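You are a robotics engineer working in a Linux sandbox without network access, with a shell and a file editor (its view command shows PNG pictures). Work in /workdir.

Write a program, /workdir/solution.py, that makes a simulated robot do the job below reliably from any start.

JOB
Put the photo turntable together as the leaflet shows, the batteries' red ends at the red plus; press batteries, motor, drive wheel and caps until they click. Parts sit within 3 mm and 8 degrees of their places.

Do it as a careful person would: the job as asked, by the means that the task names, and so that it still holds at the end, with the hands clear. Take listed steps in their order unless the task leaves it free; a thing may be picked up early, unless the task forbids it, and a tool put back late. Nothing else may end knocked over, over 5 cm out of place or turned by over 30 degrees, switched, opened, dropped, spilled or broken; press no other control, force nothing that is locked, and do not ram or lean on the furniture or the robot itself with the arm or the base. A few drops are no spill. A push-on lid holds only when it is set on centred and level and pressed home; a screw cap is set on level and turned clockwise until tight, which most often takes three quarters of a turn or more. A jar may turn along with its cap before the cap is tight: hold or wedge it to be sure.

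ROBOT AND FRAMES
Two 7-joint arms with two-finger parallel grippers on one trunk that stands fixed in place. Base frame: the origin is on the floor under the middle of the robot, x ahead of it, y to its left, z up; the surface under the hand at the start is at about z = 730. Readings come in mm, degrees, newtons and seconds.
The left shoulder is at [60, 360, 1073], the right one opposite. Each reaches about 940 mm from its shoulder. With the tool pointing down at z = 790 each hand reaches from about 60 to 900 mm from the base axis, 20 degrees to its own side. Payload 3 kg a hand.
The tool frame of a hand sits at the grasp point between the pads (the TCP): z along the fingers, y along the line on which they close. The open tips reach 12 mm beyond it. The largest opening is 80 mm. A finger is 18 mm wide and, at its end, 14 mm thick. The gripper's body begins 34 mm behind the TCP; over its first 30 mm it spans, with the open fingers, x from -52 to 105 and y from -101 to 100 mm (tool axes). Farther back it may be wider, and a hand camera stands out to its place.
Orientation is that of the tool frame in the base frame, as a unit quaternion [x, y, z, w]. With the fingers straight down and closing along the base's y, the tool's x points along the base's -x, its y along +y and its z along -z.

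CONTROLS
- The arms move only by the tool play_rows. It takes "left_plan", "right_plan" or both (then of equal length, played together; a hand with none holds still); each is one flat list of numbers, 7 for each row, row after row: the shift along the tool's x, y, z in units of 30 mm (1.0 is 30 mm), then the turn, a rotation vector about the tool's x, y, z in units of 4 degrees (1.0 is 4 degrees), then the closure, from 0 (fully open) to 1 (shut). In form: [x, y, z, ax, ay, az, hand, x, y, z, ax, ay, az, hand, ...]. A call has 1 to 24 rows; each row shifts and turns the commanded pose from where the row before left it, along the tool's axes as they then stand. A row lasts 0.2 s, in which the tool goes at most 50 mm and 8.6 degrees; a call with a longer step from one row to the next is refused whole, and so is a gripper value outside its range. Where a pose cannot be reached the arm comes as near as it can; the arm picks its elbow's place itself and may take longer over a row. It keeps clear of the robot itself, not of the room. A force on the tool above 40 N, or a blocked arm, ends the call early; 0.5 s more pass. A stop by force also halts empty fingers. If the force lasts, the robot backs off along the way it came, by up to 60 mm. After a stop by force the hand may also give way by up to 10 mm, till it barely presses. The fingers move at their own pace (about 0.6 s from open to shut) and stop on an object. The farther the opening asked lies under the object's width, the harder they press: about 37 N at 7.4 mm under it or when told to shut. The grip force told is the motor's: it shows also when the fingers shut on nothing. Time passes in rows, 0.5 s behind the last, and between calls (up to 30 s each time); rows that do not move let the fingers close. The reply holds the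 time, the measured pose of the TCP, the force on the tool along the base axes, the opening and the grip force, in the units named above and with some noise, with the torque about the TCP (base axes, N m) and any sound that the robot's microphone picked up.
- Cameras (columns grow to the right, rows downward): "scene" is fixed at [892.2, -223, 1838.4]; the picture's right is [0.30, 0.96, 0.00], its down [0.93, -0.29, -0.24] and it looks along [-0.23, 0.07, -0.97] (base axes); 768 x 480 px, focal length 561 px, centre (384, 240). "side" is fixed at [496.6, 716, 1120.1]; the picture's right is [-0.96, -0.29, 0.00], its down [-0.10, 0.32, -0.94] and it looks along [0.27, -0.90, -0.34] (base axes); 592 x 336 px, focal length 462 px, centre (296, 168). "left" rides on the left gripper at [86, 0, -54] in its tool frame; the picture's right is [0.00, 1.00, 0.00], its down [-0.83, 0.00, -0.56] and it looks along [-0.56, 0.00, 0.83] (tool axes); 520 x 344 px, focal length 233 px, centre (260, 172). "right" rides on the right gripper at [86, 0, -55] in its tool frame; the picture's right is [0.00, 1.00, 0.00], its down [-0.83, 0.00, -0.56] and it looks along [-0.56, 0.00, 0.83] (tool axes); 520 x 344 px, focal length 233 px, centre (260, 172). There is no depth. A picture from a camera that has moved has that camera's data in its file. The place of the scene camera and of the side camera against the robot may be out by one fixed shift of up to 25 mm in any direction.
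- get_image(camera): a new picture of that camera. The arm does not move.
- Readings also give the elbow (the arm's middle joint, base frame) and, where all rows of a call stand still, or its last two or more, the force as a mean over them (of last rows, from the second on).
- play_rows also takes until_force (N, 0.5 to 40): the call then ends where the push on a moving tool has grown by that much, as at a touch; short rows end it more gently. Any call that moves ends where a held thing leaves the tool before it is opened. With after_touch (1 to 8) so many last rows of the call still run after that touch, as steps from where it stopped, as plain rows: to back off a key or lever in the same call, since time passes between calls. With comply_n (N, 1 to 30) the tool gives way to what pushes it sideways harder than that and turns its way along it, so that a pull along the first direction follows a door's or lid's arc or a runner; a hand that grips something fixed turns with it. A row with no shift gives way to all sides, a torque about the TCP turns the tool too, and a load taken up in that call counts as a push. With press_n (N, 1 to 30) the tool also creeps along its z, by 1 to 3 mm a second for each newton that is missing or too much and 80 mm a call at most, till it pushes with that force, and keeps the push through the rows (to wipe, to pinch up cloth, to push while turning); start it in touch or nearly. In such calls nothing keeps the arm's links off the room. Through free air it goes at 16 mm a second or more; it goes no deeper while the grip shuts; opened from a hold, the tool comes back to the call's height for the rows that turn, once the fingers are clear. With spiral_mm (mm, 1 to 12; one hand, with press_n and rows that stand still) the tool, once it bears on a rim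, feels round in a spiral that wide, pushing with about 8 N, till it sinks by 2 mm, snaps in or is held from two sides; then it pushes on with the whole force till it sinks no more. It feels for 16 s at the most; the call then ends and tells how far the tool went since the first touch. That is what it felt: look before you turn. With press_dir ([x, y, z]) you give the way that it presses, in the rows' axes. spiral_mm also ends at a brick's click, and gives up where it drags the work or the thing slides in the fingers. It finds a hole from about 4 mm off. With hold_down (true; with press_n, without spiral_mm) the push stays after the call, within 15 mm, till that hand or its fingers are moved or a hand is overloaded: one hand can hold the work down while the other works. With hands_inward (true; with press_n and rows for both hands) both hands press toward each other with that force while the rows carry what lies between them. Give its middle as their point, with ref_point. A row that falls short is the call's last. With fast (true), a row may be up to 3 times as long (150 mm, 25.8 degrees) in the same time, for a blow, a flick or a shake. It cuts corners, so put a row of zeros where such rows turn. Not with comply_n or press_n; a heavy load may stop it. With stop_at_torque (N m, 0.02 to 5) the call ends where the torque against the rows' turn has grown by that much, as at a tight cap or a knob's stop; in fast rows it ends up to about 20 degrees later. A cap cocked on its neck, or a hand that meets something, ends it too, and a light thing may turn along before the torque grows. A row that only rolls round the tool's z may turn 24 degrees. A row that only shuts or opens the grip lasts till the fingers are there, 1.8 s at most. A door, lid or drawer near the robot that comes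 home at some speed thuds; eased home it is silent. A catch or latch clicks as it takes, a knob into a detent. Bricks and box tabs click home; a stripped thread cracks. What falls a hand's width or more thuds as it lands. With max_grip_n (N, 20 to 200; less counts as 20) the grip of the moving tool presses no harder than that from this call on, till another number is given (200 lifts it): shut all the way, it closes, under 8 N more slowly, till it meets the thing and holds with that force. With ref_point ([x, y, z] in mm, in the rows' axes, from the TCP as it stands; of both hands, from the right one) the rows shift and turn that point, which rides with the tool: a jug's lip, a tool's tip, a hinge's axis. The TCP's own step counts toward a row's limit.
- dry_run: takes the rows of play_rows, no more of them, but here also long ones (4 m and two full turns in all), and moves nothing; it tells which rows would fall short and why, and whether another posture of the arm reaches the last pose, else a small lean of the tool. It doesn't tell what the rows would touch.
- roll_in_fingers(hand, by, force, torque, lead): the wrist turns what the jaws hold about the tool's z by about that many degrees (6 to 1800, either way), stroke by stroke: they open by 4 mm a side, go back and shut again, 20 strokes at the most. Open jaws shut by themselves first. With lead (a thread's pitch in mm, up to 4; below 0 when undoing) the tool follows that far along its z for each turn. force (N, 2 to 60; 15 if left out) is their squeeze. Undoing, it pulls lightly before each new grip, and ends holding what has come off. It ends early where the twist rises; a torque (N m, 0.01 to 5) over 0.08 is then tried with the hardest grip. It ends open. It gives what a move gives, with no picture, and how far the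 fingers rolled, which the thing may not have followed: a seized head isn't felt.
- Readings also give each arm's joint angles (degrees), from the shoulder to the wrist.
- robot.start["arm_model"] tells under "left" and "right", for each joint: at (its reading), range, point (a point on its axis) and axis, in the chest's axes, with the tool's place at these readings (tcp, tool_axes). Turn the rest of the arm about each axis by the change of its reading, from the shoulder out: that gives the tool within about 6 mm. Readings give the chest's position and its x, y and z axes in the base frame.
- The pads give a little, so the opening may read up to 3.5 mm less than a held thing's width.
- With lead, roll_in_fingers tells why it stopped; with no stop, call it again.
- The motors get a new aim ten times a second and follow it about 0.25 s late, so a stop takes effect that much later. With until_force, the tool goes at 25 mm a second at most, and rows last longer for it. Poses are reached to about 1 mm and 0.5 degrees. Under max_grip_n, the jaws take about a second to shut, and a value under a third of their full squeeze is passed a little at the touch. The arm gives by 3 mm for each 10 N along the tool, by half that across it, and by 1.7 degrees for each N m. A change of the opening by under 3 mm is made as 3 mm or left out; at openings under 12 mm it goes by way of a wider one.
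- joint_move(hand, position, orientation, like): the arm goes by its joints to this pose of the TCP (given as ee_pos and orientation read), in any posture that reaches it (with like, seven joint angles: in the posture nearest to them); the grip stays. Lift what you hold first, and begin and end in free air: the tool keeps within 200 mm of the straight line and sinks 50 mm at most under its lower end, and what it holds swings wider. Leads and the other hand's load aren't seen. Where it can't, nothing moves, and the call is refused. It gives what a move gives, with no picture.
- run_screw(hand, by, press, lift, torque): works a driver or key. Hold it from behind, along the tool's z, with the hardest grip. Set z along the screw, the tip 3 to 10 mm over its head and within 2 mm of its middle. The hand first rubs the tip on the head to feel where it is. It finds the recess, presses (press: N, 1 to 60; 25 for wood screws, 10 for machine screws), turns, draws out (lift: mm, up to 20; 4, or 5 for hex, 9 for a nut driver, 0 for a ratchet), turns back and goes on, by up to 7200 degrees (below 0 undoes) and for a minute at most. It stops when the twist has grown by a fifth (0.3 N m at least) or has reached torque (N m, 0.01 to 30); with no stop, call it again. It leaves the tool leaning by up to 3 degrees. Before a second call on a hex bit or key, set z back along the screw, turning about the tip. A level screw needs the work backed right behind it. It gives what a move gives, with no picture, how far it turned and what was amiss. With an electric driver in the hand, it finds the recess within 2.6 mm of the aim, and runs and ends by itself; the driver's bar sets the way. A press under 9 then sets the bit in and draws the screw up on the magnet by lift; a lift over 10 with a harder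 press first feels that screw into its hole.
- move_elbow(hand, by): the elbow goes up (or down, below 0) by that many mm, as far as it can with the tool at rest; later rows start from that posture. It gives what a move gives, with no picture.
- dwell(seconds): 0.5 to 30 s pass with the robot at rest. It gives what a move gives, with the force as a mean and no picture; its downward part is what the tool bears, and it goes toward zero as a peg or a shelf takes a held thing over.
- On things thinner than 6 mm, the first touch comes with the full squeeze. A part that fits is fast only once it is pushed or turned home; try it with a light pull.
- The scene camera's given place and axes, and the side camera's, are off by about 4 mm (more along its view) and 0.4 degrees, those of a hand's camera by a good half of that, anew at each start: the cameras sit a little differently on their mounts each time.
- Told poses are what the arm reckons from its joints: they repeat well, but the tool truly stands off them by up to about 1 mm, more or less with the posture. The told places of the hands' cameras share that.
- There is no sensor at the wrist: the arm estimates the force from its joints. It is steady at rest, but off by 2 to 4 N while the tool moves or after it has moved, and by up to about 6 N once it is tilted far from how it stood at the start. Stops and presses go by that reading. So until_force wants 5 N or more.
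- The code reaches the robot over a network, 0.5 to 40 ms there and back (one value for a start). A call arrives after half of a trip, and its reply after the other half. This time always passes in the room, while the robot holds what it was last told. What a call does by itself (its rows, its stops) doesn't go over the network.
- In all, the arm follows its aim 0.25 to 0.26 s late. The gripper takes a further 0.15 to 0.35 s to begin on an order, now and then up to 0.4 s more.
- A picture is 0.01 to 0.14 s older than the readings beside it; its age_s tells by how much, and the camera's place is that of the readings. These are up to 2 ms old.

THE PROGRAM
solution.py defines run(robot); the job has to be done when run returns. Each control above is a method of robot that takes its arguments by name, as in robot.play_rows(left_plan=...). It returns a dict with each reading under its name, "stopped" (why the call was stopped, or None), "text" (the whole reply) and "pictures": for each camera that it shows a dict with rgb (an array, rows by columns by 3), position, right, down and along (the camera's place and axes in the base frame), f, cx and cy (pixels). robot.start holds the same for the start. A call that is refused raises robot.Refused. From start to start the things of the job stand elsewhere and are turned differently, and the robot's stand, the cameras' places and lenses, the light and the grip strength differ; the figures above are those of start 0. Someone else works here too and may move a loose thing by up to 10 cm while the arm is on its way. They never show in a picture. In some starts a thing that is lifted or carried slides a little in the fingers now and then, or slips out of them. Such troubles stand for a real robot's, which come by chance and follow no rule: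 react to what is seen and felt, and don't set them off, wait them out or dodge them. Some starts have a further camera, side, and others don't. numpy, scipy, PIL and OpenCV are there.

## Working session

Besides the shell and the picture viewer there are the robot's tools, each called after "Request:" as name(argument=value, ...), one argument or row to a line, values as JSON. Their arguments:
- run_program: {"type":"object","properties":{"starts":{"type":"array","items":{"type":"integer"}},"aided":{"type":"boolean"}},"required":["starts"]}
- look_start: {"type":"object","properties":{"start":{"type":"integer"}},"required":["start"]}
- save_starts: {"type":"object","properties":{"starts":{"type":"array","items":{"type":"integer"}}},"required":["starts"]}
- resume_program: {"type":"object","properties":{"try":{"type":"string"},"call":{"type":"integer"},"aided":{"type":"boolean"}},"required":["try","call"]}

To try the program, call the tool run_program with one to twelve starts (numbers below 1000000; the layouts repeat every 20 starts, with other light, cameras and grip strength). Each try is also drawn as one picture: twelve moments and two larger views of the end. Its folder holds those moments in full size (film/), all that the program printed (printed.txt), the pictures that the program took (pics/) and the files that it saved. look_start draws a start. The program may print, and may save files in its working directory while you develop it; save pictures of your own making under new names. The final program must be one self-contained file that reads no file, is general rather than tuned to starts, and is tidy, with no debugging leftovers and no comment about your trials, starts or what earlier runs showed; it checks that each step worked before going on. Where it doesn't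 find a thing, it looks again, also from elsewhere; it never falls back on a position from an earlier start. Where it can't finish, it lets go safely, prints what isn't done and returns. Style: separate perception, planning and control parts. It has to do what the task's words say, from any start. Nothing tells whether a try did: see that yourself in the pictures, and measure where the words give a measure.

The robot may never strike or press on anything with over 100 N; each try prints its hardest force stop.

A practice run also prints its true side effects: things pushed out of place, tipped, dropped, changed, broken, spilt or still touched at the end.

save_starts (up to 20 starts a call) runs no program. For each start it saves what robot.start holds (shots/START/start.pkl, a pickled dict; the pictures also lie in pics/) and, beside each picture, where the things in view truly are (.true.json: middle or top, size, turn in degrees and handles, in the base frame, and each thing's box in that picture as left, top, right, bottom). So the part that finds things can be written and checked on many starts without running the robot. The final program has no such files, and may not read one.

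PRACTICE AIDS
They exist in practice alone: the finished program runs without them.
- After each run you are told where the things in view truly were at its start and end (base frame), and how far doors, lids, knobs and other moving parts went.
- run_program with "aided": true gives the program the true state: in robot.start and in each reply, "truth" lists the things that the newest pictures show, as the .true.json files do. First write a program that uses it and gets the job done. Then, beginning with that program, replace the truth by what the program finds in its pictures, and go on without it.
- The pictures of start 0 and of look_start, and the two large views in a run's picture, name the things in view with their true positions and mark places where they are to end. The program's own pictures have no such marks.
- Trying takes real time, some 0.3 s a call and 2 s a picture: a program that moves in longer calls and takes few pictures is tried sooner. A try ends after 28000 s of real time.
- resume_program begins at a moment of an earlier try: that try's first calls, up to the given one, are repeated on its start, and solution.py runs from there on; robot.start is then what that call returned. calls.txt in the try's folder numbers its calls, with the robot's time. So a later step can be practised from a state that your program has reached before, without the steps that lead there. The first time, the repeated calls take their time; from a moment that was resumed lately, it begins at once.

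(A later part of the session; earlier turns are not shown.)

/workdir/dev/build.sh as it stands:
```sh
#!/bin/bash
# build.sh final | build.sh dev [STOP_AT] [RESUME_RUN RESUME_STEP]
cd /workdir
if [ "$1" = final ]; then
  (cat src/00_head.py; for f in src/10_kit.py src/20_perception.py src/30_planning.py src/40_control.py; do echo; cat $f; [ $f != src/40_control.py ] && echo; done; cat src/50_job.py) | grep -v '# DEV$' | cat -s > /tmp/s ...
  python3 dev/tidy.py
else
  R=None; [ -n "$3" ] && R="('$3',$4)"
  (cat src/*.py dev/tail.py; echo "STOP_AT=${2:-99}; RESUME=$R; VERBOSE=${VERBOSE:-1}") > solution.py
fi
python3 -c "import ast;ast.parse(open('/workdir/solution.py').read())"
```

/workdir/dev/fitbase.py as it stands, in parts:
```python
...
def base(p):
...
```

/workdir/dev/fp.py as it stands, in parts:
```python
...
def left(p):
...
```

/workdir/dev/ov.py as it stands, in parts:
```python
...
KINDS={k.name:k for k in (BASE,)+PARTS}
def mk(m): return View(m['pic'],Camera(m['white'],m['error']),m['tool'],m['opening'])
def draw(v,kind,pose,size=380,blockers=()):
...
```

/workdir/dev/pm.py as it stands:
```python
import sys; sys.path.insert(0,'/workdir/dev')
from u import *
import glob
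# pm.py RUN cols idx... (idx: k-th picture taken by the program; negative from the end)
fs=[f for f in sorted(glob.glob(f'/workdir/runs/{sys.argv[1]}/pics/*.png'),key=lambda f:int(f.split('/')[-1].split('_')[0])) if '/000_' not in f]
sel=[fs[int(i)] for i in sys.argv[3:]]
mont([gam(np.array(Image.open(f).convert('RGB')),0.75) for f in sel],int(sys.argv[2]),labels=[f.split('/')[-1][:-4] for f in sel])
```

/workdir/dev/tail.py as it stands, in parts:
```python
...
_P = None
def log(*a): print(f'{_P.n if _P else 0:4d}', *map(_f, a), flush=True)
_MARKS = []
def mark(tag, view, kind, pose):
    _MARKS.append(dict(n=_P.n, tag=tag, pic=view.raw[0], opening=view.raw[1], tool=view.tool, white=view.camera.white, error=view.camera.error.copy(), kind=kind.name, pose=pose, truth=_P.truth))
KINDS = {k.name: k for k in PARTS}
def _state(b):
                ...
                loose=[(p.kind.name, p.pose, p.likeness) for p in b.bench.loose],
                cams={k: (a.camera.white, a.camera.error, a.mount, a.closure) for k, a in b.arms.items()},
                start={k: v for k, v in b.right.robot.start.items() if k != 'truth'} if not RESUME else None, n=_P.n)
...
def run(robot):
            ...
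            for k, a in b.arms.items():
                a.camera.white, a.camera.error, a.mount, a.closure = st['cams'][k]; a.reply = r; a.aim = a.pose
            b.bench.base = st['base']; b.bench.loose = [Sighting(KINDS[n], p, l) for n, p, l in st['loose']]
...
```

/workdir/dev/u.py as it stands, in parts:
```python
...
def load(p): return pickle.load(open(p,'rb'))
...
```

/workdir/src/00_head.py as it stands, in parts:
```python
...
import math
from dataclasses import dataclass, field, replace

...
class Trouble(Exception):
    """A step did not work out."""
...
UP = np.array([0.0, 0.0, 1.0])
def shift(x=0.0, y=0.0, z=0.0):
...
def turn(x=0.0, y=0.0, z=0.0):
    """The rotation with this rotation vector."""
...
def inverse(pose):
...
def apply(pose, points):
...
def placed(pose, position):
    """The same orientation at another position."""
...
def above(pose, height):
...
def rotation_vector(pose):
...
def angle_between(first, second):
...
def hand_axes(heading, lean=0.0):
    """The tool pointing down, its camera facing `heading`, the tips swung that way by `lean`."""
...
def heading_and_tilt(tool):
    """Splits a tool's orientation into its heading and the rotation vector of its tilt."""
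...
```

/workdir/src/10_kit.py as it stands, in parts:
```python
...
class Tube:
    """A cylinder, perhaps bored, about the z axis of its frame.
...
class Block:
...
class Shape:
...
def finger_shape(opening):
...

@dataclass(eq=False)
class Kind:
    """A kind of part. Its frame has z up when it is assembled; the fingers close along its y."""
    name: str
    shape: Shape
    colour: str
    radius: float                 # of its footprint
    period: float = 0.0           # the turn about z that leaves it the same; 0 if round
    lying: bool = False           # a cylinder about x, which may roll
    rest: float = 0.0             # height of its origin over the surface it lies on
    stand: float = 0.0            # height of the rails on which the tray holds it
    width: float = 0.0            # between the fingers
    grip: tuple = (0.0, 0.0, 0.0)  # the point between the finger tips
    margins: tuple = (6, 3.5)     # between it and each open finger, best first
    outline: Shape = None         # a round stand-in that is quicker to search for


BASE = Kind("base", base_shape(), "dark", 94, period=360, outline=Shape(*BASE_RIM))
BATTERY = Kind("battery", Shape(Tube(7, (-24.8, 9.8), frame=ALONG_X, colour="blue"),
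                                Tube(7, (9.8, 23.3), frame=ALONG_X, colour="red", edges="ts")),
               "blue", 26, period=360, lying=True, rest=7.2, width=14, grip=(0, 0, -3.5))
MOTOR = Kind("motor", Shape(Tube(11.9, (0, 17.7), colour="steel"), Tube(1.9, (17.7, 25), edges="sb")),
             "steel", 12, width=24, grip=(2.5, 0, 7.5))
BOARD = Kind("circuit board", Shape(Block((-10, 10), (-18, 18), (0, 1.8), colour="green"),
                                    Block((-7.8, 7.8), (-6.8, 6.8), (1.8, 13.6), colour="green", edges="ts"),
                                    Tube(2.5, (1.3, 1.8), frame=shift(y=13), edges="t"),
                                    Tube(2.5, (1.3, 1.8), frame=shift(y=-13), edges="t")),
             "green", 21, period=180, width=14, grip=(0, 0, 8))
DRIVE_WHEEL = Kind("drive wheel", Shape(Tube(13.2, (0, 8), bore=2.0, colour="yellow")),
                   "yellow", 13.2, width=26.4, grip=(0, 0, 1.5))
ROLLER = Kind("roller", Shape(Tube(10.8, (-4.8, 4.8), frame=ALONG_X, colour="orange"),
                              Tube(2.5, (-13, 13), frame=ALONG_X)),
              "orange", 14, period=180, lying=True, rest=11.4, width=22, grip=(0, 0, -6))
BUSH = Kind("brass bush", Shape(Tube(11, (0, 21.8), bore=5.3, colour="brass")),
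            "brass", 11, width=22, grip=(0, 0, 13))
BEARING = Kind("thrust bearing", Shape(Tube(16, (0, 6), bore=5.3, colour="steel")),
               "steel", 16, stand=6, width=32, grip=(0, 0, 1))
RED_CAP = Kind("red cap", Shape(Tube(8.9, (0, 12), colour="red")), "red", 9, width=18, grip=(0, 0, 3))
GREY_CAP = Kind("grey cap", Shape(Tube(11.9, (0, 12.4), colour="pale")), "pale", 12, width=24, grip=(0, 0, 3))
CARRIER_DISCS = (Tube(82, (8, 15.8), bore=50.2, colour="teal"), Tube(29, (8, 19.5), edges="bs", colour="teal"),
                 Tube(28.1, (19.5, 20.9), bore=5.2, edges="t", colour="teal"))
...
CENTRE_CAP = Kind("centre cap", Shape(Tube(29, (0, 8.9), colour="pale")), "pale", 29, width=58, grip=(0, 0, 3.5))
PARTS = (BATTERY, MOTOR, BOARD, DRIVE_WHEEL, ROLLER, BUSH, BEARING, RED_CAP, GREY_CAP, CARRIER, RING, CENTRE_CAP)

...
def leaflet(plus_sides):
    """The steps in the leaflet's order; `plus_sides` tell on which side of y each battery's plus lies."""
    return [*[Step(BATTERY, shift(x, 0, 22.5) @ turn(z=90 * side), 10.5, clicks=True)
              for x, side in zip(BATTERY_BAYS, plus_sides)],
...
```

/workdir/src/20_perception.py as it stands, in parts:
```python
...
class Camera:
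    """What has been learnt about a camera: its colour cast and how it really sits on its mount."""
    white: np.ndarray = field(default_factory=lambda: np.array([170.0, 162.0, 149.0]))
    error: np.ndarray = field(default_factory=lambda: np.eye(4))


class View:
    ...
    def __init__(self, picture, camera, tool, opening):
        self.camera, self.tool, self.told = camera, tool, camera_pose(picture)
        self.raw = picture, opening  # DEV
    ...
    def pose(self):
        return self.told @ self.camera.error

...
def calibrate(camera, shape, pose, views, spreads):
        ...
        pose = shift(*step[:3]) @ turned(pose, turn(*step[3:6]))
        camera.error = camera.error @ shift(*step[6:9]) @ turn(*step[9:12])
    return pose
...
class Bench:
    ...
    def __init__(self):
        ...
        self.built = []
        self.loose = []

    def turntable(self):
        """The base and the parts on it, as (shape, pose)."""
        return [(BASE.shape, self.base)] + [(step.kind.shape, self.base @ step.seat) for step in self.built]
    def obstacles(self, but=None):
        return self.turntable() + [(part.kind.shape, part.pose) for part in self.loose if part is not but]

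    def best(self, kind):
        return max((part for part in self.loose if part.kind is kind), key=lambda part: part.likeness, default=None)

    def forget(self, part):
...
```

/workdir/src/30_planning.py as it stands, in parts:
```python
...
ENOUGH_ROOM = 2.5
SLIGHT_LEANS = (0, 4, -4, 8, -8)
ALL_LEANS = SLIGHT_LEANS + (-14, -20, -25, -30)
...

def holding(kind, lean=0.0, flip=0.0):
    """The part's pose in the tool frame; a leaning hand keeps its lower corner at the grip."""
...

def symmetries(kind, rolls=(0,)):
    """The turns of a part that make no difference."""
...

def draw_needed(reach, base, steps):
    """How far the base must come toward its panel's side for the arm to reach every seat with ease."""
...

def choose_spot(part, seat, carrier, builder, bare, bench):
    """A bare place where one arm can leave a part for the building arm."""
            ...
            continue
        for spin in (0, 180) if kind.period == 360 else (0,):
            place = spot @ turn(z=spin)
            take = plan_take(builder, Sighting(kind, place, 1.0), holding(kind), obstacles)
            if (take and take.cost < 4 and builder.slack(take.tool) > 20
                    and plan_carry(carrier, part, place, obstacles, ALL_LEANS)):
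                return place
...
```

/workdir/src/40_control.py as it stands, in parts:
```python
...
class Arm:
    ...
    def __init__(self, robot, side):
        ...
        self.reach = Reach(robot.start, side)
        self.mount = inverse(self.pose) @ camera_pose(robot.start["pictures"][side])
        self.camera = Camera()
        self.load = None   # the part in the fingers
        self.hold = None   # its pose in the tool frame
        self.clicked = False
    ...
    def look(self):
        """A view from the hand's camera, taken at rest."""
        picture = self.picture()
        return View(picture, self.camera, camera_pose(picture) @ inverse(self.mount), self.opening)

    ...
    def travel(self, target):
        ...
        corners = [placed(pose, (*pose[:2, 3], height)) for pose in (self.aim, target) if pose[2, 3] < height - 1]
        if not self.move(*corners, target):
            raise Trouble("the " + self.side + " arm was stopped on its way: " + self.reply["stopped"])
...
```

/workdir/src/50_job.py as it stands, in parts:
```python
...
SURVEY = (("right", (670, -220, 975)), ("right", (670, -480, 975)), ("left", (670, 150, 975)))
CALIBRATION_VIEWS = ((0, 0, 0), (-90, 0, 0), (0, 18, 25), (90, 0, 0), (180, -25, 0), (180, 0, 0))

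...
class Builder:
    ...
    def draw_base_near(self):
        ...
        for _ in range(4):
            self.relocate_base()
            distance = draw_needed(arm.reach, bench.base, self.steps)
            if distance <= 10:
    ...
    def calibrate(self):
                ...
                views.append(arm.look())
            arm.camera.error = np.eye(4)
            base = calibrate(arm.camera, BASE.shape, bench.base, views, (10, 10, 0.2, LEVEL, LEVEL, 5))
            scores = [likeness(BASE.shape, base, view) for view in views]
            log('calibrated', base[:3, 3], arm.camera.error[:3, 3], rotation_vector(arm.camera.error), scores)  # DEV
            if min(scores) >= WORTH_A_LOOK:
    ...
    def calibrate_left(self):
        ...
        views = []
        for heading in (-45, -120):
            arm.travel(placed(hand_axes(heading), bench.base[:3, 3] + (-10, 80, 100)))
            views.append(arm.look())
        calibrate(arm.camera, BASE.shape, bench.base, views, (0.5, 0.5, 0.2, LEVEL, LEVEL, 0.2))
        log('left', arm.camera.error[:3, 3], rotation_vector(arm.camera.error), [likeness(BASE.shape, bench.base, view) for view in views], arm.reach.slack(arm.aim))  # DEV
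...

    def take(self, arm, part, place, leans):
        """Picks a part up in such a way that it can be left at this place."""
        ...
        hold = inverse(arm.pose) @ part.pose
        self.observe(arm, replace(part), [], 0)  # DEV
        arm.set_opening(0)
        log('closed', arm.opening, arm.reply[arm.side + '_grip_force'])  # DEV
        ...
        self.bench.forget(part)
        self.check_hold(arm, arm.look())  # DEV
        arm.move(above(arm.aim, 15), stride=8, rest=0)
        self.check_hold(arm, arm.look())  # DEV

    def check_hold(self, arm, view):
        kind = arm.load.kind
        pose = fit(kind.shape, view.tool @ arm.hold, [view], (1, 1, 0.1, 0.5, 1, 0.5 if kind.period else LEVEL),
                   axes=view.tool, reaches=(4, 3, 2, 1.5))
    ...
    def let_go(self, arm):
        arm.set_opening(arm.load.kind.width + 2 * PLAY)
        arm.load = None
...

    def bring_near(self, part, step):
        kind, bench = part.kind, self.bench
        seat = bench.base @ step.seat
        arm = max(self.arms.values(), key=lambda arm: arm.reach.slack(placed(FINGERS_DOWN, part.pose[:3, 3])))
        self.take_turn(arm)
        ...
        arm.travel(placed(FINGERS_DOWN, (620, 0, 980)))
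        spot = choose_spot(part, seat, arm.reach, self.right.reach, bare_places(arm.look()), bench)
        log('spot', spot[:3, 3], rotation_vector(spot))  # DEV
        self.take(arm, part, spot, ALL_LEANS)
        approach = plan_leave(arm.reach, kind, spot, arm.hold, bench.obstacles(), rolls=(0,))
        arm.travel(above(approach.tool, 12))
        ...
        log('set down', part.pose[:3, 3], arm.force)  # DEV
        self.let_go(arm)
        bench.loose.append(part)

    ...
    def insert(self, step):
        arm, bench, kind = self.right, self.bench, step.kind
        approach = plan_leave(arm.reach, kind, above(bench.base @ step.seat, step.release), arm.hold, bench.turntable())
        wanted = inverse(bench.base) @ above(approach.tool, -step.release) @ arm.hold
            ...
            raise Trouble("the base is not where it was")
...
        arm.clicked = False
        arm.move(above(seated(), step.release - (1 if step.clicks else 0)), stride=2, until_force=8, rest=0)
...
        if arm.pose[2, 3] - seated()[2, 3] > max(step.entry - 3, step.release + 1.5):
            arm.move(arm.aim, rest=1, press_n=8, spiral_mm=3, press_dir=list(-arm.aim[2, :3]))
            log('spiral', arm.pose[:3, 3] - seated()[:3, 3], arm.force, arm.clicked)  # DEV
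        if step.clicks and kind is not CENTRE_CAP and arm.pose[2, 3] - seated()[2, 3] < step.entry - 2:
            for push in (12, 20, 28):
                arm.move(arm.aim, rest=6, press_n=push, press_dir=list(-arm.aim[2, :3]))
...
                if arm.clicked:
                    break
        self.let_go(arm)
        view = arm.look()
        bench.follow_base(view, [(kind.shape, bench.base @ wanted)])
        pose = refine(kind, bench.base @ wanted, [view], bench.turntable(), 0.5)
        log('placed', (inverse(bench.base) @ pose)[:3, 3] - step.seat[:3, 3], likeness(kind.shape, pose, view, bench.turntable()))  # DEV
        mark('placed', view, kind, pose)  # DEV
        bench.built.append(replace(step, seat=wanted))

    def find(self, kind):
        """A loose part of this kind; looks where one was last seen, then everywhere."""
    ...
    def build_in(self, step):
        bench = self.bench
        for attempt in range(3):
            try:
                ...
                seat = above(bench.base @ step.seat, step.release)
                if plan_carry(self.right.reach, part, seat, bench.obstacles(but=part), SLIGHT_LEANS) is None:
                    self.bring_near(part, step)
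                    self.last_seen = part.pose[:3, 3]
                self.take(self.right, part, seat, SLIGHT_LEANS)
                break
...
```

```bash
cd /workdir
python3 - <<'EOF'
p='/workdir/src/20_perception.py'; s=open(p).read()
s=s.replace('''    """What has been learnt about a camera: its colour cast and how it really sits on its mount."""
    white: np.ndarray = field(default_factory=lambda: np.array([170.0, 162.0, 149.0]))
    error: np.ndarray = field(default_factory=lambda: np.eye(4))
''','''    """A hand's camera: its pose in the tool frame, and the colour in which it shows the bare table."""
    mount: np.ndarray
    white: np.ndarray
''')
s=s.replace("self.camera, self.tool, self.told = camera, tool, camera_pose(picture)","self.camera, self.tool = camera, tool")
s=s.replace("return self.told @ self.camera.error","return self.tool @ self.camera.mount")
s=s.replace("camera.error = camera.error @ shift","camera.mount = camera.mount @ shift")
open(p,'w').write(s)
p='/workdir/src/00_head.py'; s=open(p).read()
s=s.replace('import dataclass, field, replace','import dataclass, replace')
open(p,'w').write(s)
p='/workdir/src/40_control.py'; s=open(p).read()
s=s.replace('''        self.mount = inverse(self.pose) @ camera_pose(robot.start["pictures"][side])
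        self.camera = Camera()
''','''        picture = robot.start["pictures"][side]
        self.camera = Camera(inverse(self.pose) @ camera_pose(picture), table_colour(picture))
''')
s=s.replace('''        picture = self.picture()
        return View(picture, self.camera, camera_pose(picture) @ inverse(self.mount), self.opening)''','''        return View(self.picture(), self.camera, self.pose, self.opening)''')
s=s.replace("if not self.move(*corners, target):","if not self.move(*corners, target, rest=2):")
open(p,'w').write(s)
p='/workdir/src/50_job.py'; s=open(p).read()
s=s.replace('''            arm.camera.error = np.eye(4)
''','''            mount = arm.camera.mount
''')
s=s.replace("arm.camera.error[:3, 3], rotation_vector(arm.camera.error), scores","(inverse(mount) @ arm.camera.mount)[:3, 3], rotation_vector(inverse(mount) @ arm.camera.mount), arm.camera.mount[:3, 3], scores")
s=s.replace('''            self.relocate_base()
        raise Trouble("the base was not seen well")''','''            arm.camera.mount = mount
            self.relocate_base()
        raise Trouble("the base was not seen well")''')
s=s.replace("arm.camera.error[:3, 3], rotation_vector(arm.camera.error),","arm.camera.mount[:3, 3],")
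s=s.replace('''        for heading in (-45, -120):
            arm.travel(placed(hand_axes(heading), bench.base[:3, 3] + (-10, 80, 100)))''','''        for heading in (-45, -100):
            arm.travel(placed(hand_axes(heading), bench.base[:3, 3] + (-50, 100, 100)))''')
s=s.replace("(1, 1, 0.1, 0.5, 1, 0.5 if","(0.05, 0.5, 1, 0.1, 0.2, 0.3 if")
s=s.replace('''        self.check_hold(arm, arm.look())  # DEV
        arm.move(above(arm.aim, 15), stride=8, rest=0)
        self.check_hold(arm, arm.look())  # DEV
''','''        arm.move(above(arm.aim, 15), stride=8, rest=0)
''')
s=s.replace('''        self.observe(arm, replace(part), [], 0)  # DEV
''','''        mark('atgrasp', arm.look(), kind, part.pose)  # DEV
''')
a=s.index("        arm.home_in(above(seated(), step.entry + 1.5))"); b=s.index("        self.let_go(arm)\n        view")
s=s[:a]+'''        arm.clicked = False
        depth = max(step.entry - 4, step.release - 0.5)
        for index, (along, across) in enumerate(PROBES):
            target = seated() @ shift(along, across)
            arm.home_in(above(target, step.entry + 1.5), 3 if index == 0 else 1)
            arm.move(above(target, depth), stride=2)
            height = arm.pose[2, 3] - target[2, 3]
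            log('probe', along, across, arm.pose[:3, 3] - target[:3, 3], 'entry', step.entry, arm.force)  # DEV
            if height < step.entry - 2.2:
                break
            arm.move(above(target, step.entry + 2), rest=0)
        else:
            raise Trouble("the " + kind.name + " did not go in")
        arm.move(above(target, step.release - (1 if step.clicks else 0)), stride=3, until_force=8, rest=0)
        log('down', arm.pose[:3, 3] - seated()[:3, 3], arm.force, arm.clicked)  # DEV
        if step.clicks and kind is not CENTRE_CAP:
            for push in (12, 20, 28):
                if not arm.clicked:
                    arm.move(arm.aim, rest=6, press_n=push, press_dir=list(-arm.aim[2, :3]))
                    log('press', push, arm.pose[:3, 3] - seated()[:3, 3], arm.force, arm.clicked)  # DEV
'''+s[b:]
s=s.replace('''        bench.built.append(replace(step, seat=wanted))
''','''        if kind is CENTRE_CAP:
            arm.set_opening(0)
            top = placed(arm.aim, (bench.base @ step.seat @ shift(z=9 + TIP))[:3, 3])
            arm.move(above(top, 10))
            arm.move(above(top, -1), stride=3, until_force=6)
            for push in (12, 20, 28):
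                if not arm.clicked:
                    arm.move(arm.aim, rest=6, press_n=push)
                    log('press', push, arm.pose[:3, 3] - top[:3, 3], arm.force, arm.clicked)  # DEV
            arm.move(above(top, 40))
        bench.built.append(replace(step, seat=wanted))
''')
s=s.replace('''CALIBRATION_VIEWS =''','''PROBES = ((0, 0), (0.7, 0), (-0.7, 0), (0, 0.6), (0, -0.6), (1.4, 0), (-1.4, 0), (0.7, 0.6), (-0.7, -0.6))
CALIBRATION_VIEWS =''')
open(p,'w').write(s)
p='/workdir/dev/tail.py'; s=open(p).read()
s=s.replace("(a.camera.white, a.camera.error, a.mount, a.closure)","(a.camera.white, a.camera.mount, a.closure)").replace("a.camera.white, a.camera.error, a.mount, a.closure =","a.camera.white, a.camera.mount, a.closure =").replace("error=view.camera.error.copy()","mount=view.camera.mount.copy()")
open(p,'w').write(s)
p='/workdir/dev/ov.py'; s=open(p).read()
s=s.replace("Camera(m['white'],m['error'])","Camera(m['mount'],m['white'])")
open(p,'w').write(s)
EOF
sed -i "s/^def log(\*a): print(f'{_P.n if _P else 0:4d}', \*map(_f, a), flush=True)/_LOG = []\ndef log(*a): _LOG.append(' '.join([f'{_P.n if _P else 0:4d}', *map(_f, a)])); open('log.txt', 'w').write('\\\\n'.join(_LOG) + '\\\\n')\n_print = print\ndef print(*a): _print(*a); log('PRINT', *a)/" dev/tail.py; grep -n "_LOG" dev/tail.py; dev/build.sh dev 99
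```

```text
28:_LOG = []
29:def log(*a): _LOG.append(' '.join([f'{_P.n if _P else 0:4d}', *map(_f, a)])); open('log.txt', 'w').write('\n'.join(_LOG) + '\n')
```

Request:
run_program(
  starts=[26],
  aided=true,
)

```text
start 26: the program ran to its end; ended at 186 s after 120 calls; force stops 0; side effects: none; picture: runs/012_start26/film.png
truly, at the start (base frame, mm): turntable base middle [785.0, -200.0, 759.0], turned -90.0 degrees; roller middle [669.0, -355.0, 747.0], turned -90.0 degrees; roller middle [669.0, -407.0, 747.0], turned -90.0 degrees; roller middle [669.0, -459.0, 747.0], turned -90.0 degrees; roller middle [669.0, -511.0, 747.0], turned -90.0 degrees; roller middle [669.0, -563.0, 747.0], turned -90.0 degrees; roller middle [669.0, -615.0, 747.0], turned -90.0 degrees; circuit board middle [688.0, 48.0, 742.0], turned -93.0 degrees; brass bush middle [740.0, -360.0, 746.0], turned -90.0 degrees; thrust bearing middle [740.0, -425.0, 744.0], turned -90.0 degrees; carrier wheel middle [805.0, -553.0, 745.0], turned -90.0 degrees; platter ring middle [826.0, 152.0, 749.0], turned -93.0 degrees; battery middle [694.0, 203.0, 742.0], turned -93.0 degrees; battery middle [690.0, 123.0, 742.0], turned -93.0 degrees; motor middle [805.0, -360.0, 748.0], turned -90.0 degrees; drive wheel middle [805.0, -425.0, 739.0], turned -90.0 degrees
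truly, at the end (base frame, mm): turntable base middle [726.0, -200.0, 759.0], turned -90.0 degrees; roller middle [669.0, -355.0, 747.0], turned -90.0 degrees; roller middle [669.0, -407.0, 747.0], turned -90.0 degrees; roller middle [669.0, -459.0, 747.0], turned -90.0 degrees; roller middle [669.0, -511.0, 747.0], turned -90.0 degrees; roller middle [669.0, -563.0, 747.0], turned -90.0 degrees; roller middle [669.0, -615.0, 747.0], turned -90.0 degrees; circuit board middle [690.0, 50.0, 742.0], turned -92.0 degrees; brass bush middle [740.0, -360.0, 746.0], turned -90.0 degrees; thrust bearing middle [740.0, -425.0, 744.0], turned -90.0 degrees; carrier wheel middle [805.0, -553.0, 745.0], turned -90.0 degrees; platter ring middle [828.0, 154.0, 749.0], turned -92.0 degrees; battery middle [698.0, -89.0, 737.0], turned 0.0 degrees; battery middle [779.0, -200.0, 753.0], turned -91.0 degrees; motor middle [805.0, -360.0, 748.0], turned -90.0 degrees; drive wheel middle [805.0, -425.0, 739.0], turned -90.0 degrees
the battery is not where it was
the battery is out of reach
the fingers met something beside the battery
the fingers met something beside the battery
the fingers met something beside the battery
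Traceback (most recent call last):
  File "solution.py", line 1434, in run
    b = Builder(_P); b.build()
                     ~~~~~~~^^
  File "solution.py", line 1364, in build
    self.build_in(step)
    ~~~~~~~~~~~~~^^^^^^
  File "solution.py", line 1355, in build_in
    self.insert(step)
    ~~~~~~~~~~~^^^^^^
  File "solution.py", line 1282, in insert
    self.check_hold(arm, view)
    ~~~~~~~~~~~~~~~^^^^^^^^^^^
  File "solution.py", line 1234, in check_hold
    kind = arm.load.kind
           ^^^^^^^^^^^^^
AttributeError: 'NoneType' object has no attribute 'kind'
```

```bash
cd /workdir; grep -v -e home_in -e 'at grasp' -e ' take ' -e ' leave ' -e 'closed' -e survey -e ' base ' runs/012_start26/log.txt | cut -c1-150 | awk '!(/observe/ && prev!~/free z/) {print} {prev=$0}'
```

```text
  34 calibrated [746.02 -200.57 730.42] [1.59 0.94 -0.69] [0.05 -0.44 0.05] [84.82 0.56 -54.73] (0.74 0.68 0.70 0.71 0.75 0.67)
  40 left [81.19 1.39 -53.48] (0.59 0.58) 21.33
  40 === step 0 battery t 80.20
  43 spot [634.13 -103.91 737.20] [0.00 0.00 0.00]
  48    free z 0.39
  48 observe battery [693.43 202.76 742.20] [-0.00 -0.00 -92.55] 0.60
  56 hold [-0.00 0.02 -0.65] [0.00 0.09 -0.00] 0.70
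  57    ! touch
  57 set down [633.74 -103.84 737.85] [-1.00 -0.80 1.20]
  65    free z 0.44
  65 observe battery [633.77 -103.08 737.20] [0.15 0.01 -0.04] 0.00
  65 PRINT the battery is not where it was
  68 PRINT the battery is out of reach
  73    free z 0.91
  73 observe battery [689.28 123.32 742.20] [-0.00 -0.00 -92.33] 0.69
  81 hold [0.00 -0.03 -0.71] [-0.00 -0.08 -0.05] 0.64
  85 probe 0 0 [0.68 0.33 7.37] entry 10.50 [-0.50 1.30 2.90]
  86    > heard: snap
  86 down [0.58 0.23 1.37] [-3.70 0.40 6.50] True
  89 placed [-0.32 0.19 0.90] 0.59
  89 === step 1 battery t 143.00
  99    free z 0.45
  99 observe battery [697.70 -89.32 737.20] [-0.00 0.00 0.06] 0.74
 102    ! touch
 102 PRINT the fingers met something beside the battery
 107    free z 0.33
 107 observe battery [697.69 -89.41 737.20] [-0.00 0.00 0.15] 0.74
 110    ! touch
 110 PRINT the fingers met something beside the battery
 115    free z 0.70
 115 observe battery [697.83 -89.41 737.20] [-0.00 0.00 0.14] 0.70
 118    ! touch
 118 PRINT the fingers met something beside the battery
 120 PRINT Traceback (most recent call last):
  File "solution.py", line 1434, in run
    b = Builder(_P); b.build()
                     ~~~~~~~^^
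  File "solution.py", line 1364, in build
    self.build_in(step)
    ~~~~~~~~~~~~~^^^^^^
  File "solution.py", line 1355, in build_in
    self.insert(step)
    ~~~~~~~~~~~^^^^^^
  File "solution.py", line 1282, in insert
    self.check_hold(arm, view)
    ~~~~~~~~~~~~~~~^^^^^^^^^^^
  File "solution.py", line 1234, in check_hold
    kind = arm.load.kind
           ^^^^^^^^^^^^^
AttributeError: 'NoneType' object has no attribute 'kind'

 120 end t 186.10
```

```bash
cd /workdir; python3 - <<'EOF'
p='/workdir/src/10_kit.py'; s=open(p).read()
a=s.index('@dataclass(eq=False)\nclass Kind'); b=s.index('PARTS = (')
s=s[:a]+'''@dataclass(eq=False)
class Grip:
    """A way to take a part, in the part's frame."""
    point: tuple                 # between the finger tips
    width: float
    spin: float = 0.0            # the fingers close along y, turned by this about z
    margins: tuple = (6, 3.5)    # between the part and each open finger, best first


@dataclass(eq=False)
class Kind:
    """A kind of part. Its frame has z up when it is assembled."""
    name: str
    shape: Shape
    colour: str
    radius: float          # of its footprint
    grips: tuple = ()      # the first one is for building it in
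    period: float = 0.0    # the turn about z that leaves it the same; 0 if round
    lying: bool = False    # a cylinder about x, which may roll
    rest: float = 0.0      # height of its origin over the surface it lies on
    stand: float = 0.0     # how much higher the tray's rails hold it
    outline: Shape = None  # a round stand-in that is quicker to search for


BASE = Kind("base", base_shape(), "dark", 94, period=360, outline=Shape(*BASE_RIM))
BATTERY = Kind("battery", Shape(Tube(7, (-24.8, 9.8), frame=ALONG_X, colour="blue"),
                                Tube(7, (9.8, 23.3), frame=ALONG_X, colour="red", edges="ts")),
               "blue", 26, (Grip((0, 0, -3.5), 14), Grip((0, 0, -3.5), 49.5, 90)), period=360, lying=True, rest=7.2)
MOTOR = Kind("motor", Shape(Tube(11.9, (0, 17.7), colour="steel"), Tube(1.9, (17.7, 25), edges="sb")),
             "steel", 12, (Grip((2.5, 0, 7.5), 24),))
BOARD = Kind("circuit board", Shape(Block((-10, 10), (-18, 18), (0, 1.8), colour="green"),
                                    Block((-7.8, 7.8), (-6.8, 6.8), (1.8, 13.6), colour="green", edges="ts"),
                                    Tube(2.5, (1.3, 1.8), frame=shift(y=13), edges="t"),
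                                    Tube(2.5, (1.3, 1.8), frame=shift(y=-13), edges="t")),
             "green", 21, (Grip((0, 0, 8), 14), Grip((0, 0, 7), 16, 90)), period=180)
DRIVE_WHEEL = Kind("drive wheel", Shape(Tube(13.2, (0, 8), bore=2.0, colour="yellow")),
                   "yellow", 13.2, (Grip((0, 0, 2), 26.4),))
ROLLER = Kind("roller", Shape(Tube(10.8, (-4.8, 4.8), frame=ALONG_X, colour="orange"),
                              Tube(2.5, (-13, 13), frame=ALONG_X)),
              "orange", 14, (Grip((0, 0, -6), 22), Grip((0, 0, 3.5), 10, 90)),
              period=180, lying=True, rest=10.9, stand=0.5)
BUSH = Kind("brass bush", Shape(Tube(11, (0, 21.8), bore=5.3, colour="brass")), "brass", 11, (Grip((0, 0, 14), 22),))
BEARING = Kind("thrust bearing", Shape(Tube(16, (0, 6), bore=5.3, colour="steel")),
               "steel", 16, (Grip((0, 0, 1.2), 32),), stand=6)
RED_CAP = Kind("red cap", Shape(Tube(8.9, (0, 12), colour="red")), "red", 9, (Grip((0, 0, 4), 18),))
GREY_CAP = Kind("grey cap", Shape(Tube(11.9, (0, 12.4), colour="pale")), "pale", 12, (Grip((0, 0, 4), 24),))
CARRIER_DISCS = (Tube(82, (8, 15.8), bore=50.2, colour="teal"), Tube(29, (8, 19.5), edges="bs", colour="teal"),
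                 Tube(28.1, (19.5, 20.9), bore=5.2, edges="t", colour="teal"))
CARRIER = Kind("carrier wheel",
               Shape(*CARRIER_DISCS, *[Block((28, 51), (-7.1, 7.1), (8, 15.7), frame=turn(z=angle), colour="teal")
                                       for angle in (0, 120, 240)]),
               "teal", 82, (Grip((3, 0, 10), 58, margins=(3.5,)),), period=120, outline=Shape(*CARRIER_DISCS))
RING = Kind("platter ring", Shape(Tube(88, (0, 14), bore=30, colour="pale")),
            "pale", 88, (Grip((0, 58.3, 6), 59),), stand=7)
CENTRE_CAP = Kind("centre cap", Shape(Tube(29, (0, 8.9), colour="pale")),
                  "pale", 29, (Grip((0, 0, 4), 58), Grip((0, 0, 1.5), 58)))
'''+s[b:]
s=s.replace('shift(x, 0, 22.5) @ turn(z=90 * side), 10.5','shift(x, 0, 23.2) @ turn(z=90 * side), 10')
open(p,'w').write(s)

p='/workdir/src/30_planning.py'; s=open(p).read()
a=s.index('def holding('); b=s.index('def symmetries')
s=s[:a]+'''def holding(grip, lean=0.0, flip=0.0):
    """The part's pose in the tool frame; a leaning hand keeps its lower corner at the grip."""
    tips = shift(*grip.point) @ turn(z=grip.spin + flip) @ shift(lean / 6.0, 0, 9 * math.sin(math.radians(abs(lean))))
    return inverse(tips @ hand_axes(0, lean) @ shift(z=-TIP))


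'''+s[b:]
a=s.index('@dataclass\nclass Approach'); b=s.index('def draw_needed')
s=s[:a]+'''@dataclass
class Approach:
    """A tool pose at which a part is taken or left."""
    tool: np.ndarray
    opening: float
    room: float
    cost: float


def best_approach(reach, tools, openings, obstacles):
    """The reachable tool pose with the most room and the least strain, or None."""
    best = None
    costs = [(reach.strain(tool) + 0.04 * angle_between(tool[:3, 2], -UP)
              + 0.02 * (apply(tool, PALM_POINTS)[:, 0].max() - tool[0, 3]), tool)
             for tool in tools if reach.allows(tool)]
    for cost, tool in sorted(costs, key=lambda entry: entry[0]):
        for index, opening in enumerate(openings):
            if best and cost + index >= best.cost:
                break
            spare = room(tool, opening, obstacles)
            total = cost + index + 4 * max(0.0, ENOUGH_ROOM - spare)
            if best is None or total < best.cost:
                best = Approach(tool, opening, spare, total)
    return best


def plan_take(reach, part, grip, hold, obstacles):
    tools = [part.pose @ same @ inverse(hold) for same in symmetries(part.kind)]
    approach = best_approach(reach, tools, [grip.width + 2 * margin for margin in grip.margins], obstacles)
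    return approach if approach and approach.room > -0.5 else None


def plan_leave(reach, kind, place, grip, hold, obstacles, rolls=(0,)):
    tools = [place @ same @ inverse(hold) for same in symmetries(kind, rolls)]
    return best_approach(reach, tools, [grip.width + 2 * PLAY], obstacles)


@dataclass
class Carry:
    """How an arm takes a part so that it can leave it at a given place."""
    grip: Grip
    hold: np.ndarray
    take: Approach
    cost: float


def plan_carry(reach, part, place, obstacles, building):
    """The best carry, or None. For building, the hand stays nearly upright and uses the part's first grip."""
    kind, best = part.kind, None
    for grip in kind.grips[:1] if building else kind.grips:
        for lean in SLIGHT_LEANS if building else ALL_LEANS:
            for flip in (0, 180) if kind.period or grip.point[:2] != (0, 0) else (0,):
                cost = 0.3 * abs(lean) + (0 if building else 0.02 * grip.spin + 0.1 * grip.point[2])
                if best and cost >= best.cost:
                    continue
                hold = holding(grip, lean, flip)
                take = plan_take(reach, part, grip, hold, obstacles)
                leave = take and plan_leave(reach, kind, place, grip, hold, obstacles, ROLLS if building else (0,))
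                if leave and (best is None or cost + take.cost + leave.cost < best.cost):
                    best = Carry(grip, hold, take, cost + take.cost + leave.cost)
    return best


'''+s[b:]
s=s.replace('SLIGHT_LEANS = ','ROLLS = (0, 8, -8, 15, -15)\nSLIGHT_LEANS = ',1)
s=s.replace("plan_take(builder, Sighting(kind, place, 1.0), holding(kind), obstacles)","plan_take(builder, Sighting(kind, place, 1.0), kind.grips[0], holding(kind.grips[0]), obstacles)")
s=s.replace("plan_carry(carrier, part, place, obstacles, ALL_LEANS)","plan_carry(carrier, part, place, obstacles, building=False)")
s=s.replace("def choose_spot(part, seat, carrier","def choose_spot(part, carrier")
s=s.replace("for spin in (0, 180) if kind.period == 360 else (0,):","for spin in range(0, int(kind.period) or 1, 180):")
open(p,'w').write(s)

p='/workdir/src/20_perception.py'; s=open(p).read()
s=s.replace('''        self.loose = []

''','''        self.loose = []
        self.bumps = []  # unknown things that the fingers have met, as (shape, pose)

''',1)
s=s.replace('''for part in self.loose if part is not but]
''','''for part in self.loose if part is not but]

    def in_the_way(self, part):
        return self.obstacles(but=part) + self.bumps
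''',1)
open(p,'w').write(s)

p='/workdir/src/50_job.py'; s=open(p).read()
a=s.index('    def take(self'); b=s.index('    def check_hold')
s=s[:a]+'''    def plan(self, arm, part, place, building):
        carry = plan_carry(arm.reach, part, place, self.bench.in_the_way(part), building)
        if carry is None:
            raise Trouble("the fingers cannot get at the " + part.kind.name)
        return carry

    def take(self, arm, part, place, building):
        """Picks a part up in such a way that it can be left at this place."""
        kind, views = part.kind, []
        self.take_turn(arm)
        arm.travel(overhead(self.plan(arm, part, place, building).take.tool))
        self.observe(arm, part, views, 10)
        carry = self.plan(arm, part, place, building)
        grasp = inverse(part.pose) @ carry.take.tool
        log('take', heading_and_tilt(carry.take.tool), carry.take.opening, carry.take.room, carry.cost)  # DEV
        arm.set_opening(carry.take.opening)
        arm.travel(above(carry.take.tool, 22))
        self.observe(arm, part, views, 0)
        arm.home_in(above(part.pose @ grasp, 14), 2)
        if not arm.move(part.pose @ grasp, stride=8, until_force=10) and arm.pose[2, 3] > (part.pose @ grasp)[2, 3] + 1.5:
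            self.bench.bumps.append((finger_shape(arm.opening), above(arm.pose, -14)))
            raise Trouble("the fingers met something beside the " + kind.name)
        log('   at grasp', arm.pose[:3, 3] - (part.pose @ grasp)[:3, 3])  # DEV
        hold = inverse(arm.pose) @ part.pose
        mark('atgrasp', arm.look(), kind, part.pose)  # DEV
        arm.set_opening(0)
        log('closed', arm.opening, arm.reply[arm.side + '_grip_force'])  # DEV
        if abs(arm.opening - carry.grip.width) > 4:
            arm.set_opening(carry.take.opening)
            raise Trouble("the fingers did not close on the " + kind.name)
        arm.load, arm.grip, arm.hold = part, carry.grip, shift(y=-apply(hold, carry.grip.point)[1]) @ hold
        self.bench.forget(part)
        self.bench.bumps = []
        arm.move(above(arm.aim, 15), stride=8, rest=0)

'''+s[b:]
s=s.replace("arm.load.kind.width + 2 * PLAY","arm.grip.width + 2 * PLAY")
s=s.replace('''    def bring_near(self, part, step):
        kind, bench = part.kind, self.bench
        seat = bench.base @ step.seat
''','''    def bring_near(self, part):
        kind, bench = part.kind, self.bench
''').replace("choose_spot(part, seat,","choose_spot(part,").replace("self.take(arm, part, spot, ALL_LEANS)","self.take(arm, part, spot, building=False)")
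s=s.replace("plan_leave(arm.reach, kind, spot, arm.hold, bench.obstacles(), rolls=(0,))","plan_leave(arm.reach, kind, spot, arm.grip, arm.hold, bench.obstacles())")
s=s.replace("step.release), arm.hold, bench.turntable())","step.release), arm.grip, arm.hold,\n                              bench.turntable(), ROLLS)")
s=s.replace("bench.obstacles(but=part), SLIGHT_LEANS) is None:\n                    self.bring_near(part, step)","bench.in_the_way(part), building=True) is None:\n                    self.bring_near(part)")
s=s.replace("self.take(self.right, part, seat, SLIGHT_LEANS)","self.take(self.right, part, seat, building=True)").replace("for attempt in range(3):","for attempt in range(5):")
s=s.replace("(10, 10, 0.2, LEVEL, LEVEL, 5)","(10, 10, 0.01, LEVEL, LEVEL, 5)").replace("(0.5, 0.5, 0.2, LEVEL, LEVEL, 0.2)","(0.5, 0.5, 0.01, LEVEL, LEVEL, 0.2)")
open(p,'w').write(s)
p='/workdir/src/40_control.py'; s=open(p).read()
s=s.replace('''        self.hold = None   #''','''        self.grip = None
        self.hold = None   #''')
open(p,'w').write(s)
EOF
cat > dev/lg.sh <<'EOF'
#!/bin/bash
# compact log: lg.sh RUN [from-step] [to-step]
grep -v -e home_in -e 'at grasp' -e ' take ' -e ' leave ' -e 'closed' -e survey -e ' base ' -e '! touch' /workdir/runs/$1/log.txt | cut -c1-170 | awk '/free z/{z=$4; prev=$0; next} /observe/{ if(prev~/free z/) print $0, "fz", z; else if ($NF<0.45) print; prev=$0; next} {print; prev=$0}' | awk -v a=${2:--1} -v b=${3:-99} 'BEGIN{k=-1} /=== step/{k=$4} k>=a && k<=b'
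EOF
chmod +x dev/lg.sh; dev/build.sh dev 99 012_start26 1
```

```text
(no output)
```

Request:
resume_program(
  try="012_start26",
  call=89,
)

```text
start 26: the program ran to its end; ended at 172 s after 24 calls; force stops 0; side effects: none; picture: runs/013_start26/film.png
truly, at the start (base frame, mm): turntable base middle [785.0, -200.0, 759.0], turned -90.0 degrees; roller middle [669.0, -355.0, 747.0], turned -90.0 degrees; roller middle [669.0, -407.0, 747.0], turned -90.0 degrees; roller middle [669.0, -459.0, 747.0], turned -90.0 degrees; roller middle [669.0, -511.0, 747.0], turned -90.0 degrees; roller middle [669.0, -563.0, 747.0], turned -90.0 degrees; roller middle [669.0, -615.0, 747.0], turned -90.0 degrees; circuit board middle [688.0, 48.0, 742.0], turned -93.0 degrees; brass bush middle [740.0, -360.0, 746.0], turned -90.0 degrees; thrust bearing middle [740.0, -425.0, 744.0], turned -90.0 degrees; carrier wheel middle [805.0, -553.0, 745.0], turned -90.0 degrees; platter ring middle [826.0, 152.0, 749.0], turned -93.0 degrees; battery middle [694.0, 203.0, 742.0], turned -93.0 degrees; battery middle [690.0, 123.0, 742.0], turned -93.0 degrees; motor middle [805.0, -360.0, 748.0], turned -90.0 degrees; drive wheel middle [805.0, -425.0, 739.0], turned -90.0 degrees
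truly, at the end (base frame, mm): turntable base middle [731.0, -226.0, 759.0], turned -86.0 degrees; roller middle [669.0, -355.0, 747.0], turned -90.0 degrees; roller middle [669.0, -407.0, 747.0], turned -90.0 degrees; roller middle [669.0, -459.0, 747.0], turned -90.0 degrees; roller middle [669.0, -511.0, 747.0], turned -90.0 degrees; roller middle [669.0, -563.0, 747.0], turned -90.0 degrees; roller middle [669.0, -615.0, 747.0], turned -90.0 degrees; circuit board middle [689.0, 50.0, 742.0], turned -93.0 degrees; brass bush middle [740.0, -360.0, 746.0], turned -90.0 degrees; thrust bearing middle [740.0, -425.0, 744.0], turned -90.0 degrees; carrier wheel middle [805.0, -553.0, 745.0], turned -90.0 degrees; platter ring middle [827.0, 154.0, 749.0], turned -93.0 degrees; battery middle [698.0, -89.0, 737.0], turned 0.0 degrees; battery middle [783.0, -223.0, 753.0], turned -87.0 degrees; motor middle [805.0, -360.0, 748.0], turned -90.0 degrees; drive wheel middle [805.0, -425.0, 739.0], turned -90.0 degrees
the fingers met something beside the battery
the fingers cannot get at the battery
the fingers cannot get at the battery
the fingers cannot get at the battery
the fingers cannot get at the battery
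Traceback (most recent call last):
  File "solution.py", line 1461, in run
    checkpoint(b); b.build_in(step)
                   ~~~~~~~~~~^^^^^^
  File "solution.py", line 1384, in build_in
    self.insert(step)
    ~~~~~~~~~~~^^^^^^
  File "solution.py", line 1301, in insert
    approach = plan_leave(arm.reach, kind, above(bench.base @ step.seat, step.release), arm.grip, arm.hold,
  File "solution.py", line 940, in plan_leave
    tools = [place @ same @ inverse(hold) for same in symmetries(kind, rolls)]
                            ~~~~~~~^^^^^^
  File "solution.py", line 40, in inverse
    result[:3, :3] = pose[:3, :3].T
                     ~~~~^^^^^^^^
TypeError: 'NoneType' object is not subscriptable
```

```bash
cd /workdir; dev/lg.sh 013_start26
```

```text
  90 === step 1 battery t 0
  98 observe battery [697.72 -89.25 737.20] [0.00 0.00 0.07] 0.73 fz 0.23
 101 PRINT the fingers met something beside the battery
 104 spot [634.58 -115.96 737.20] [0.00 0.00 0.00]
 104 PRINT the fingers cannot get at the battery
 107 spot [634.68 -121.06 737.20] [0.00 0.00 0.00]
 107 PRINT the fingers cannot get at the battery
 110 spot [639.98 -115.56 737.20] [0.00 0.00 0.00]
 110 PRINT the fingers cannot get at the battery
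 113 spot [634.77 -119.62 737.20] [0.00 0.00 0.00]
 113 PRINT the fingers cannot get at the battery
 113 PRINT Traceback (most recent call last):
  File "solution.py", line 1461, in run
    checkpoint(b); b.build_in(step)
                   ~~~~~~~~~~^^^^^^
  File "solution.py", line 1384, in build_in
    self.insert(step)
    ~~~~~~~~~~~^^^^^^
  File "solution.py", line 1301, in insert
    approach = plan_leave(arm.reach, kind, above(bench.base @ step.seat, step.release), arm.grip, arm.hold,
                          bench.turntable(), ROLLS)
  File "solution.py", line 940, in plan_leave
    tools = [place @ same @ inverse(hold) for same in symmetries(kind, rolls)]
                            ~~~~~~~^^^^^^
  File "solution.py", line 40, in inverse
    result[:3, :3] = pose[:3, :3].T
                     ~~~~^^^^^^^^
TypeError: 'NoneType' object is not subscriptable

 113 end t 171.70
```

```bash
cd /workdir; cat runs/013_start26/log.txt | head -16 | cut -c1-150; python3 dev/pm.py 013_start26 3 0 1 2 3 4 5; python3 -c "
import pickle
for m in pickle.load(open('/workdir/runs/013_start26/marks.pkl','rb')): print(m['n'],m['tool'][:3,3])"
```

```text
  90 === step 1 battery t 0
  95 observe battery [697.43 -89.46 737.64] [0.00 0.00 -0.03] 0.72
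  95 take (-0.03 [0.00 0.00 0.00]) 21.00 0.66 15.09
  98    free z 0.23
  98 observe battery [697.72 -89.25 737.20] [0.00 0.00 0.07] 0.73
  99    home_in [-0.02 -0.55 0.50] [0.11 -0.11 0.16]
 100    home_in [-0.12 -0.15 -0.10] [0.11 -0.11 0.16]
 101    ! touch
 101 PRINT the fingers met something beside the battery
 104 spot [634.58 -115.96 737.20] [0.00 0.00 0.00]
 104 PRINT the fingers cannot get at the battery
 107 spot [634.68 -121.06 737.20] [0.00 0.00 0.00]
 107 PRINT the fingers cannot get at the battery
 110 spot [639.98 -115.56 737.20] [0.00 0.00 0.00]
 110 PRINT the fingers cannot get at the battery
 113 spot [634.77 -119.62 737.20] [0.00 0.00 0.00]
95 [697.2 -90.4 830.3]
98 [697.7 -89.5 768. ]
```

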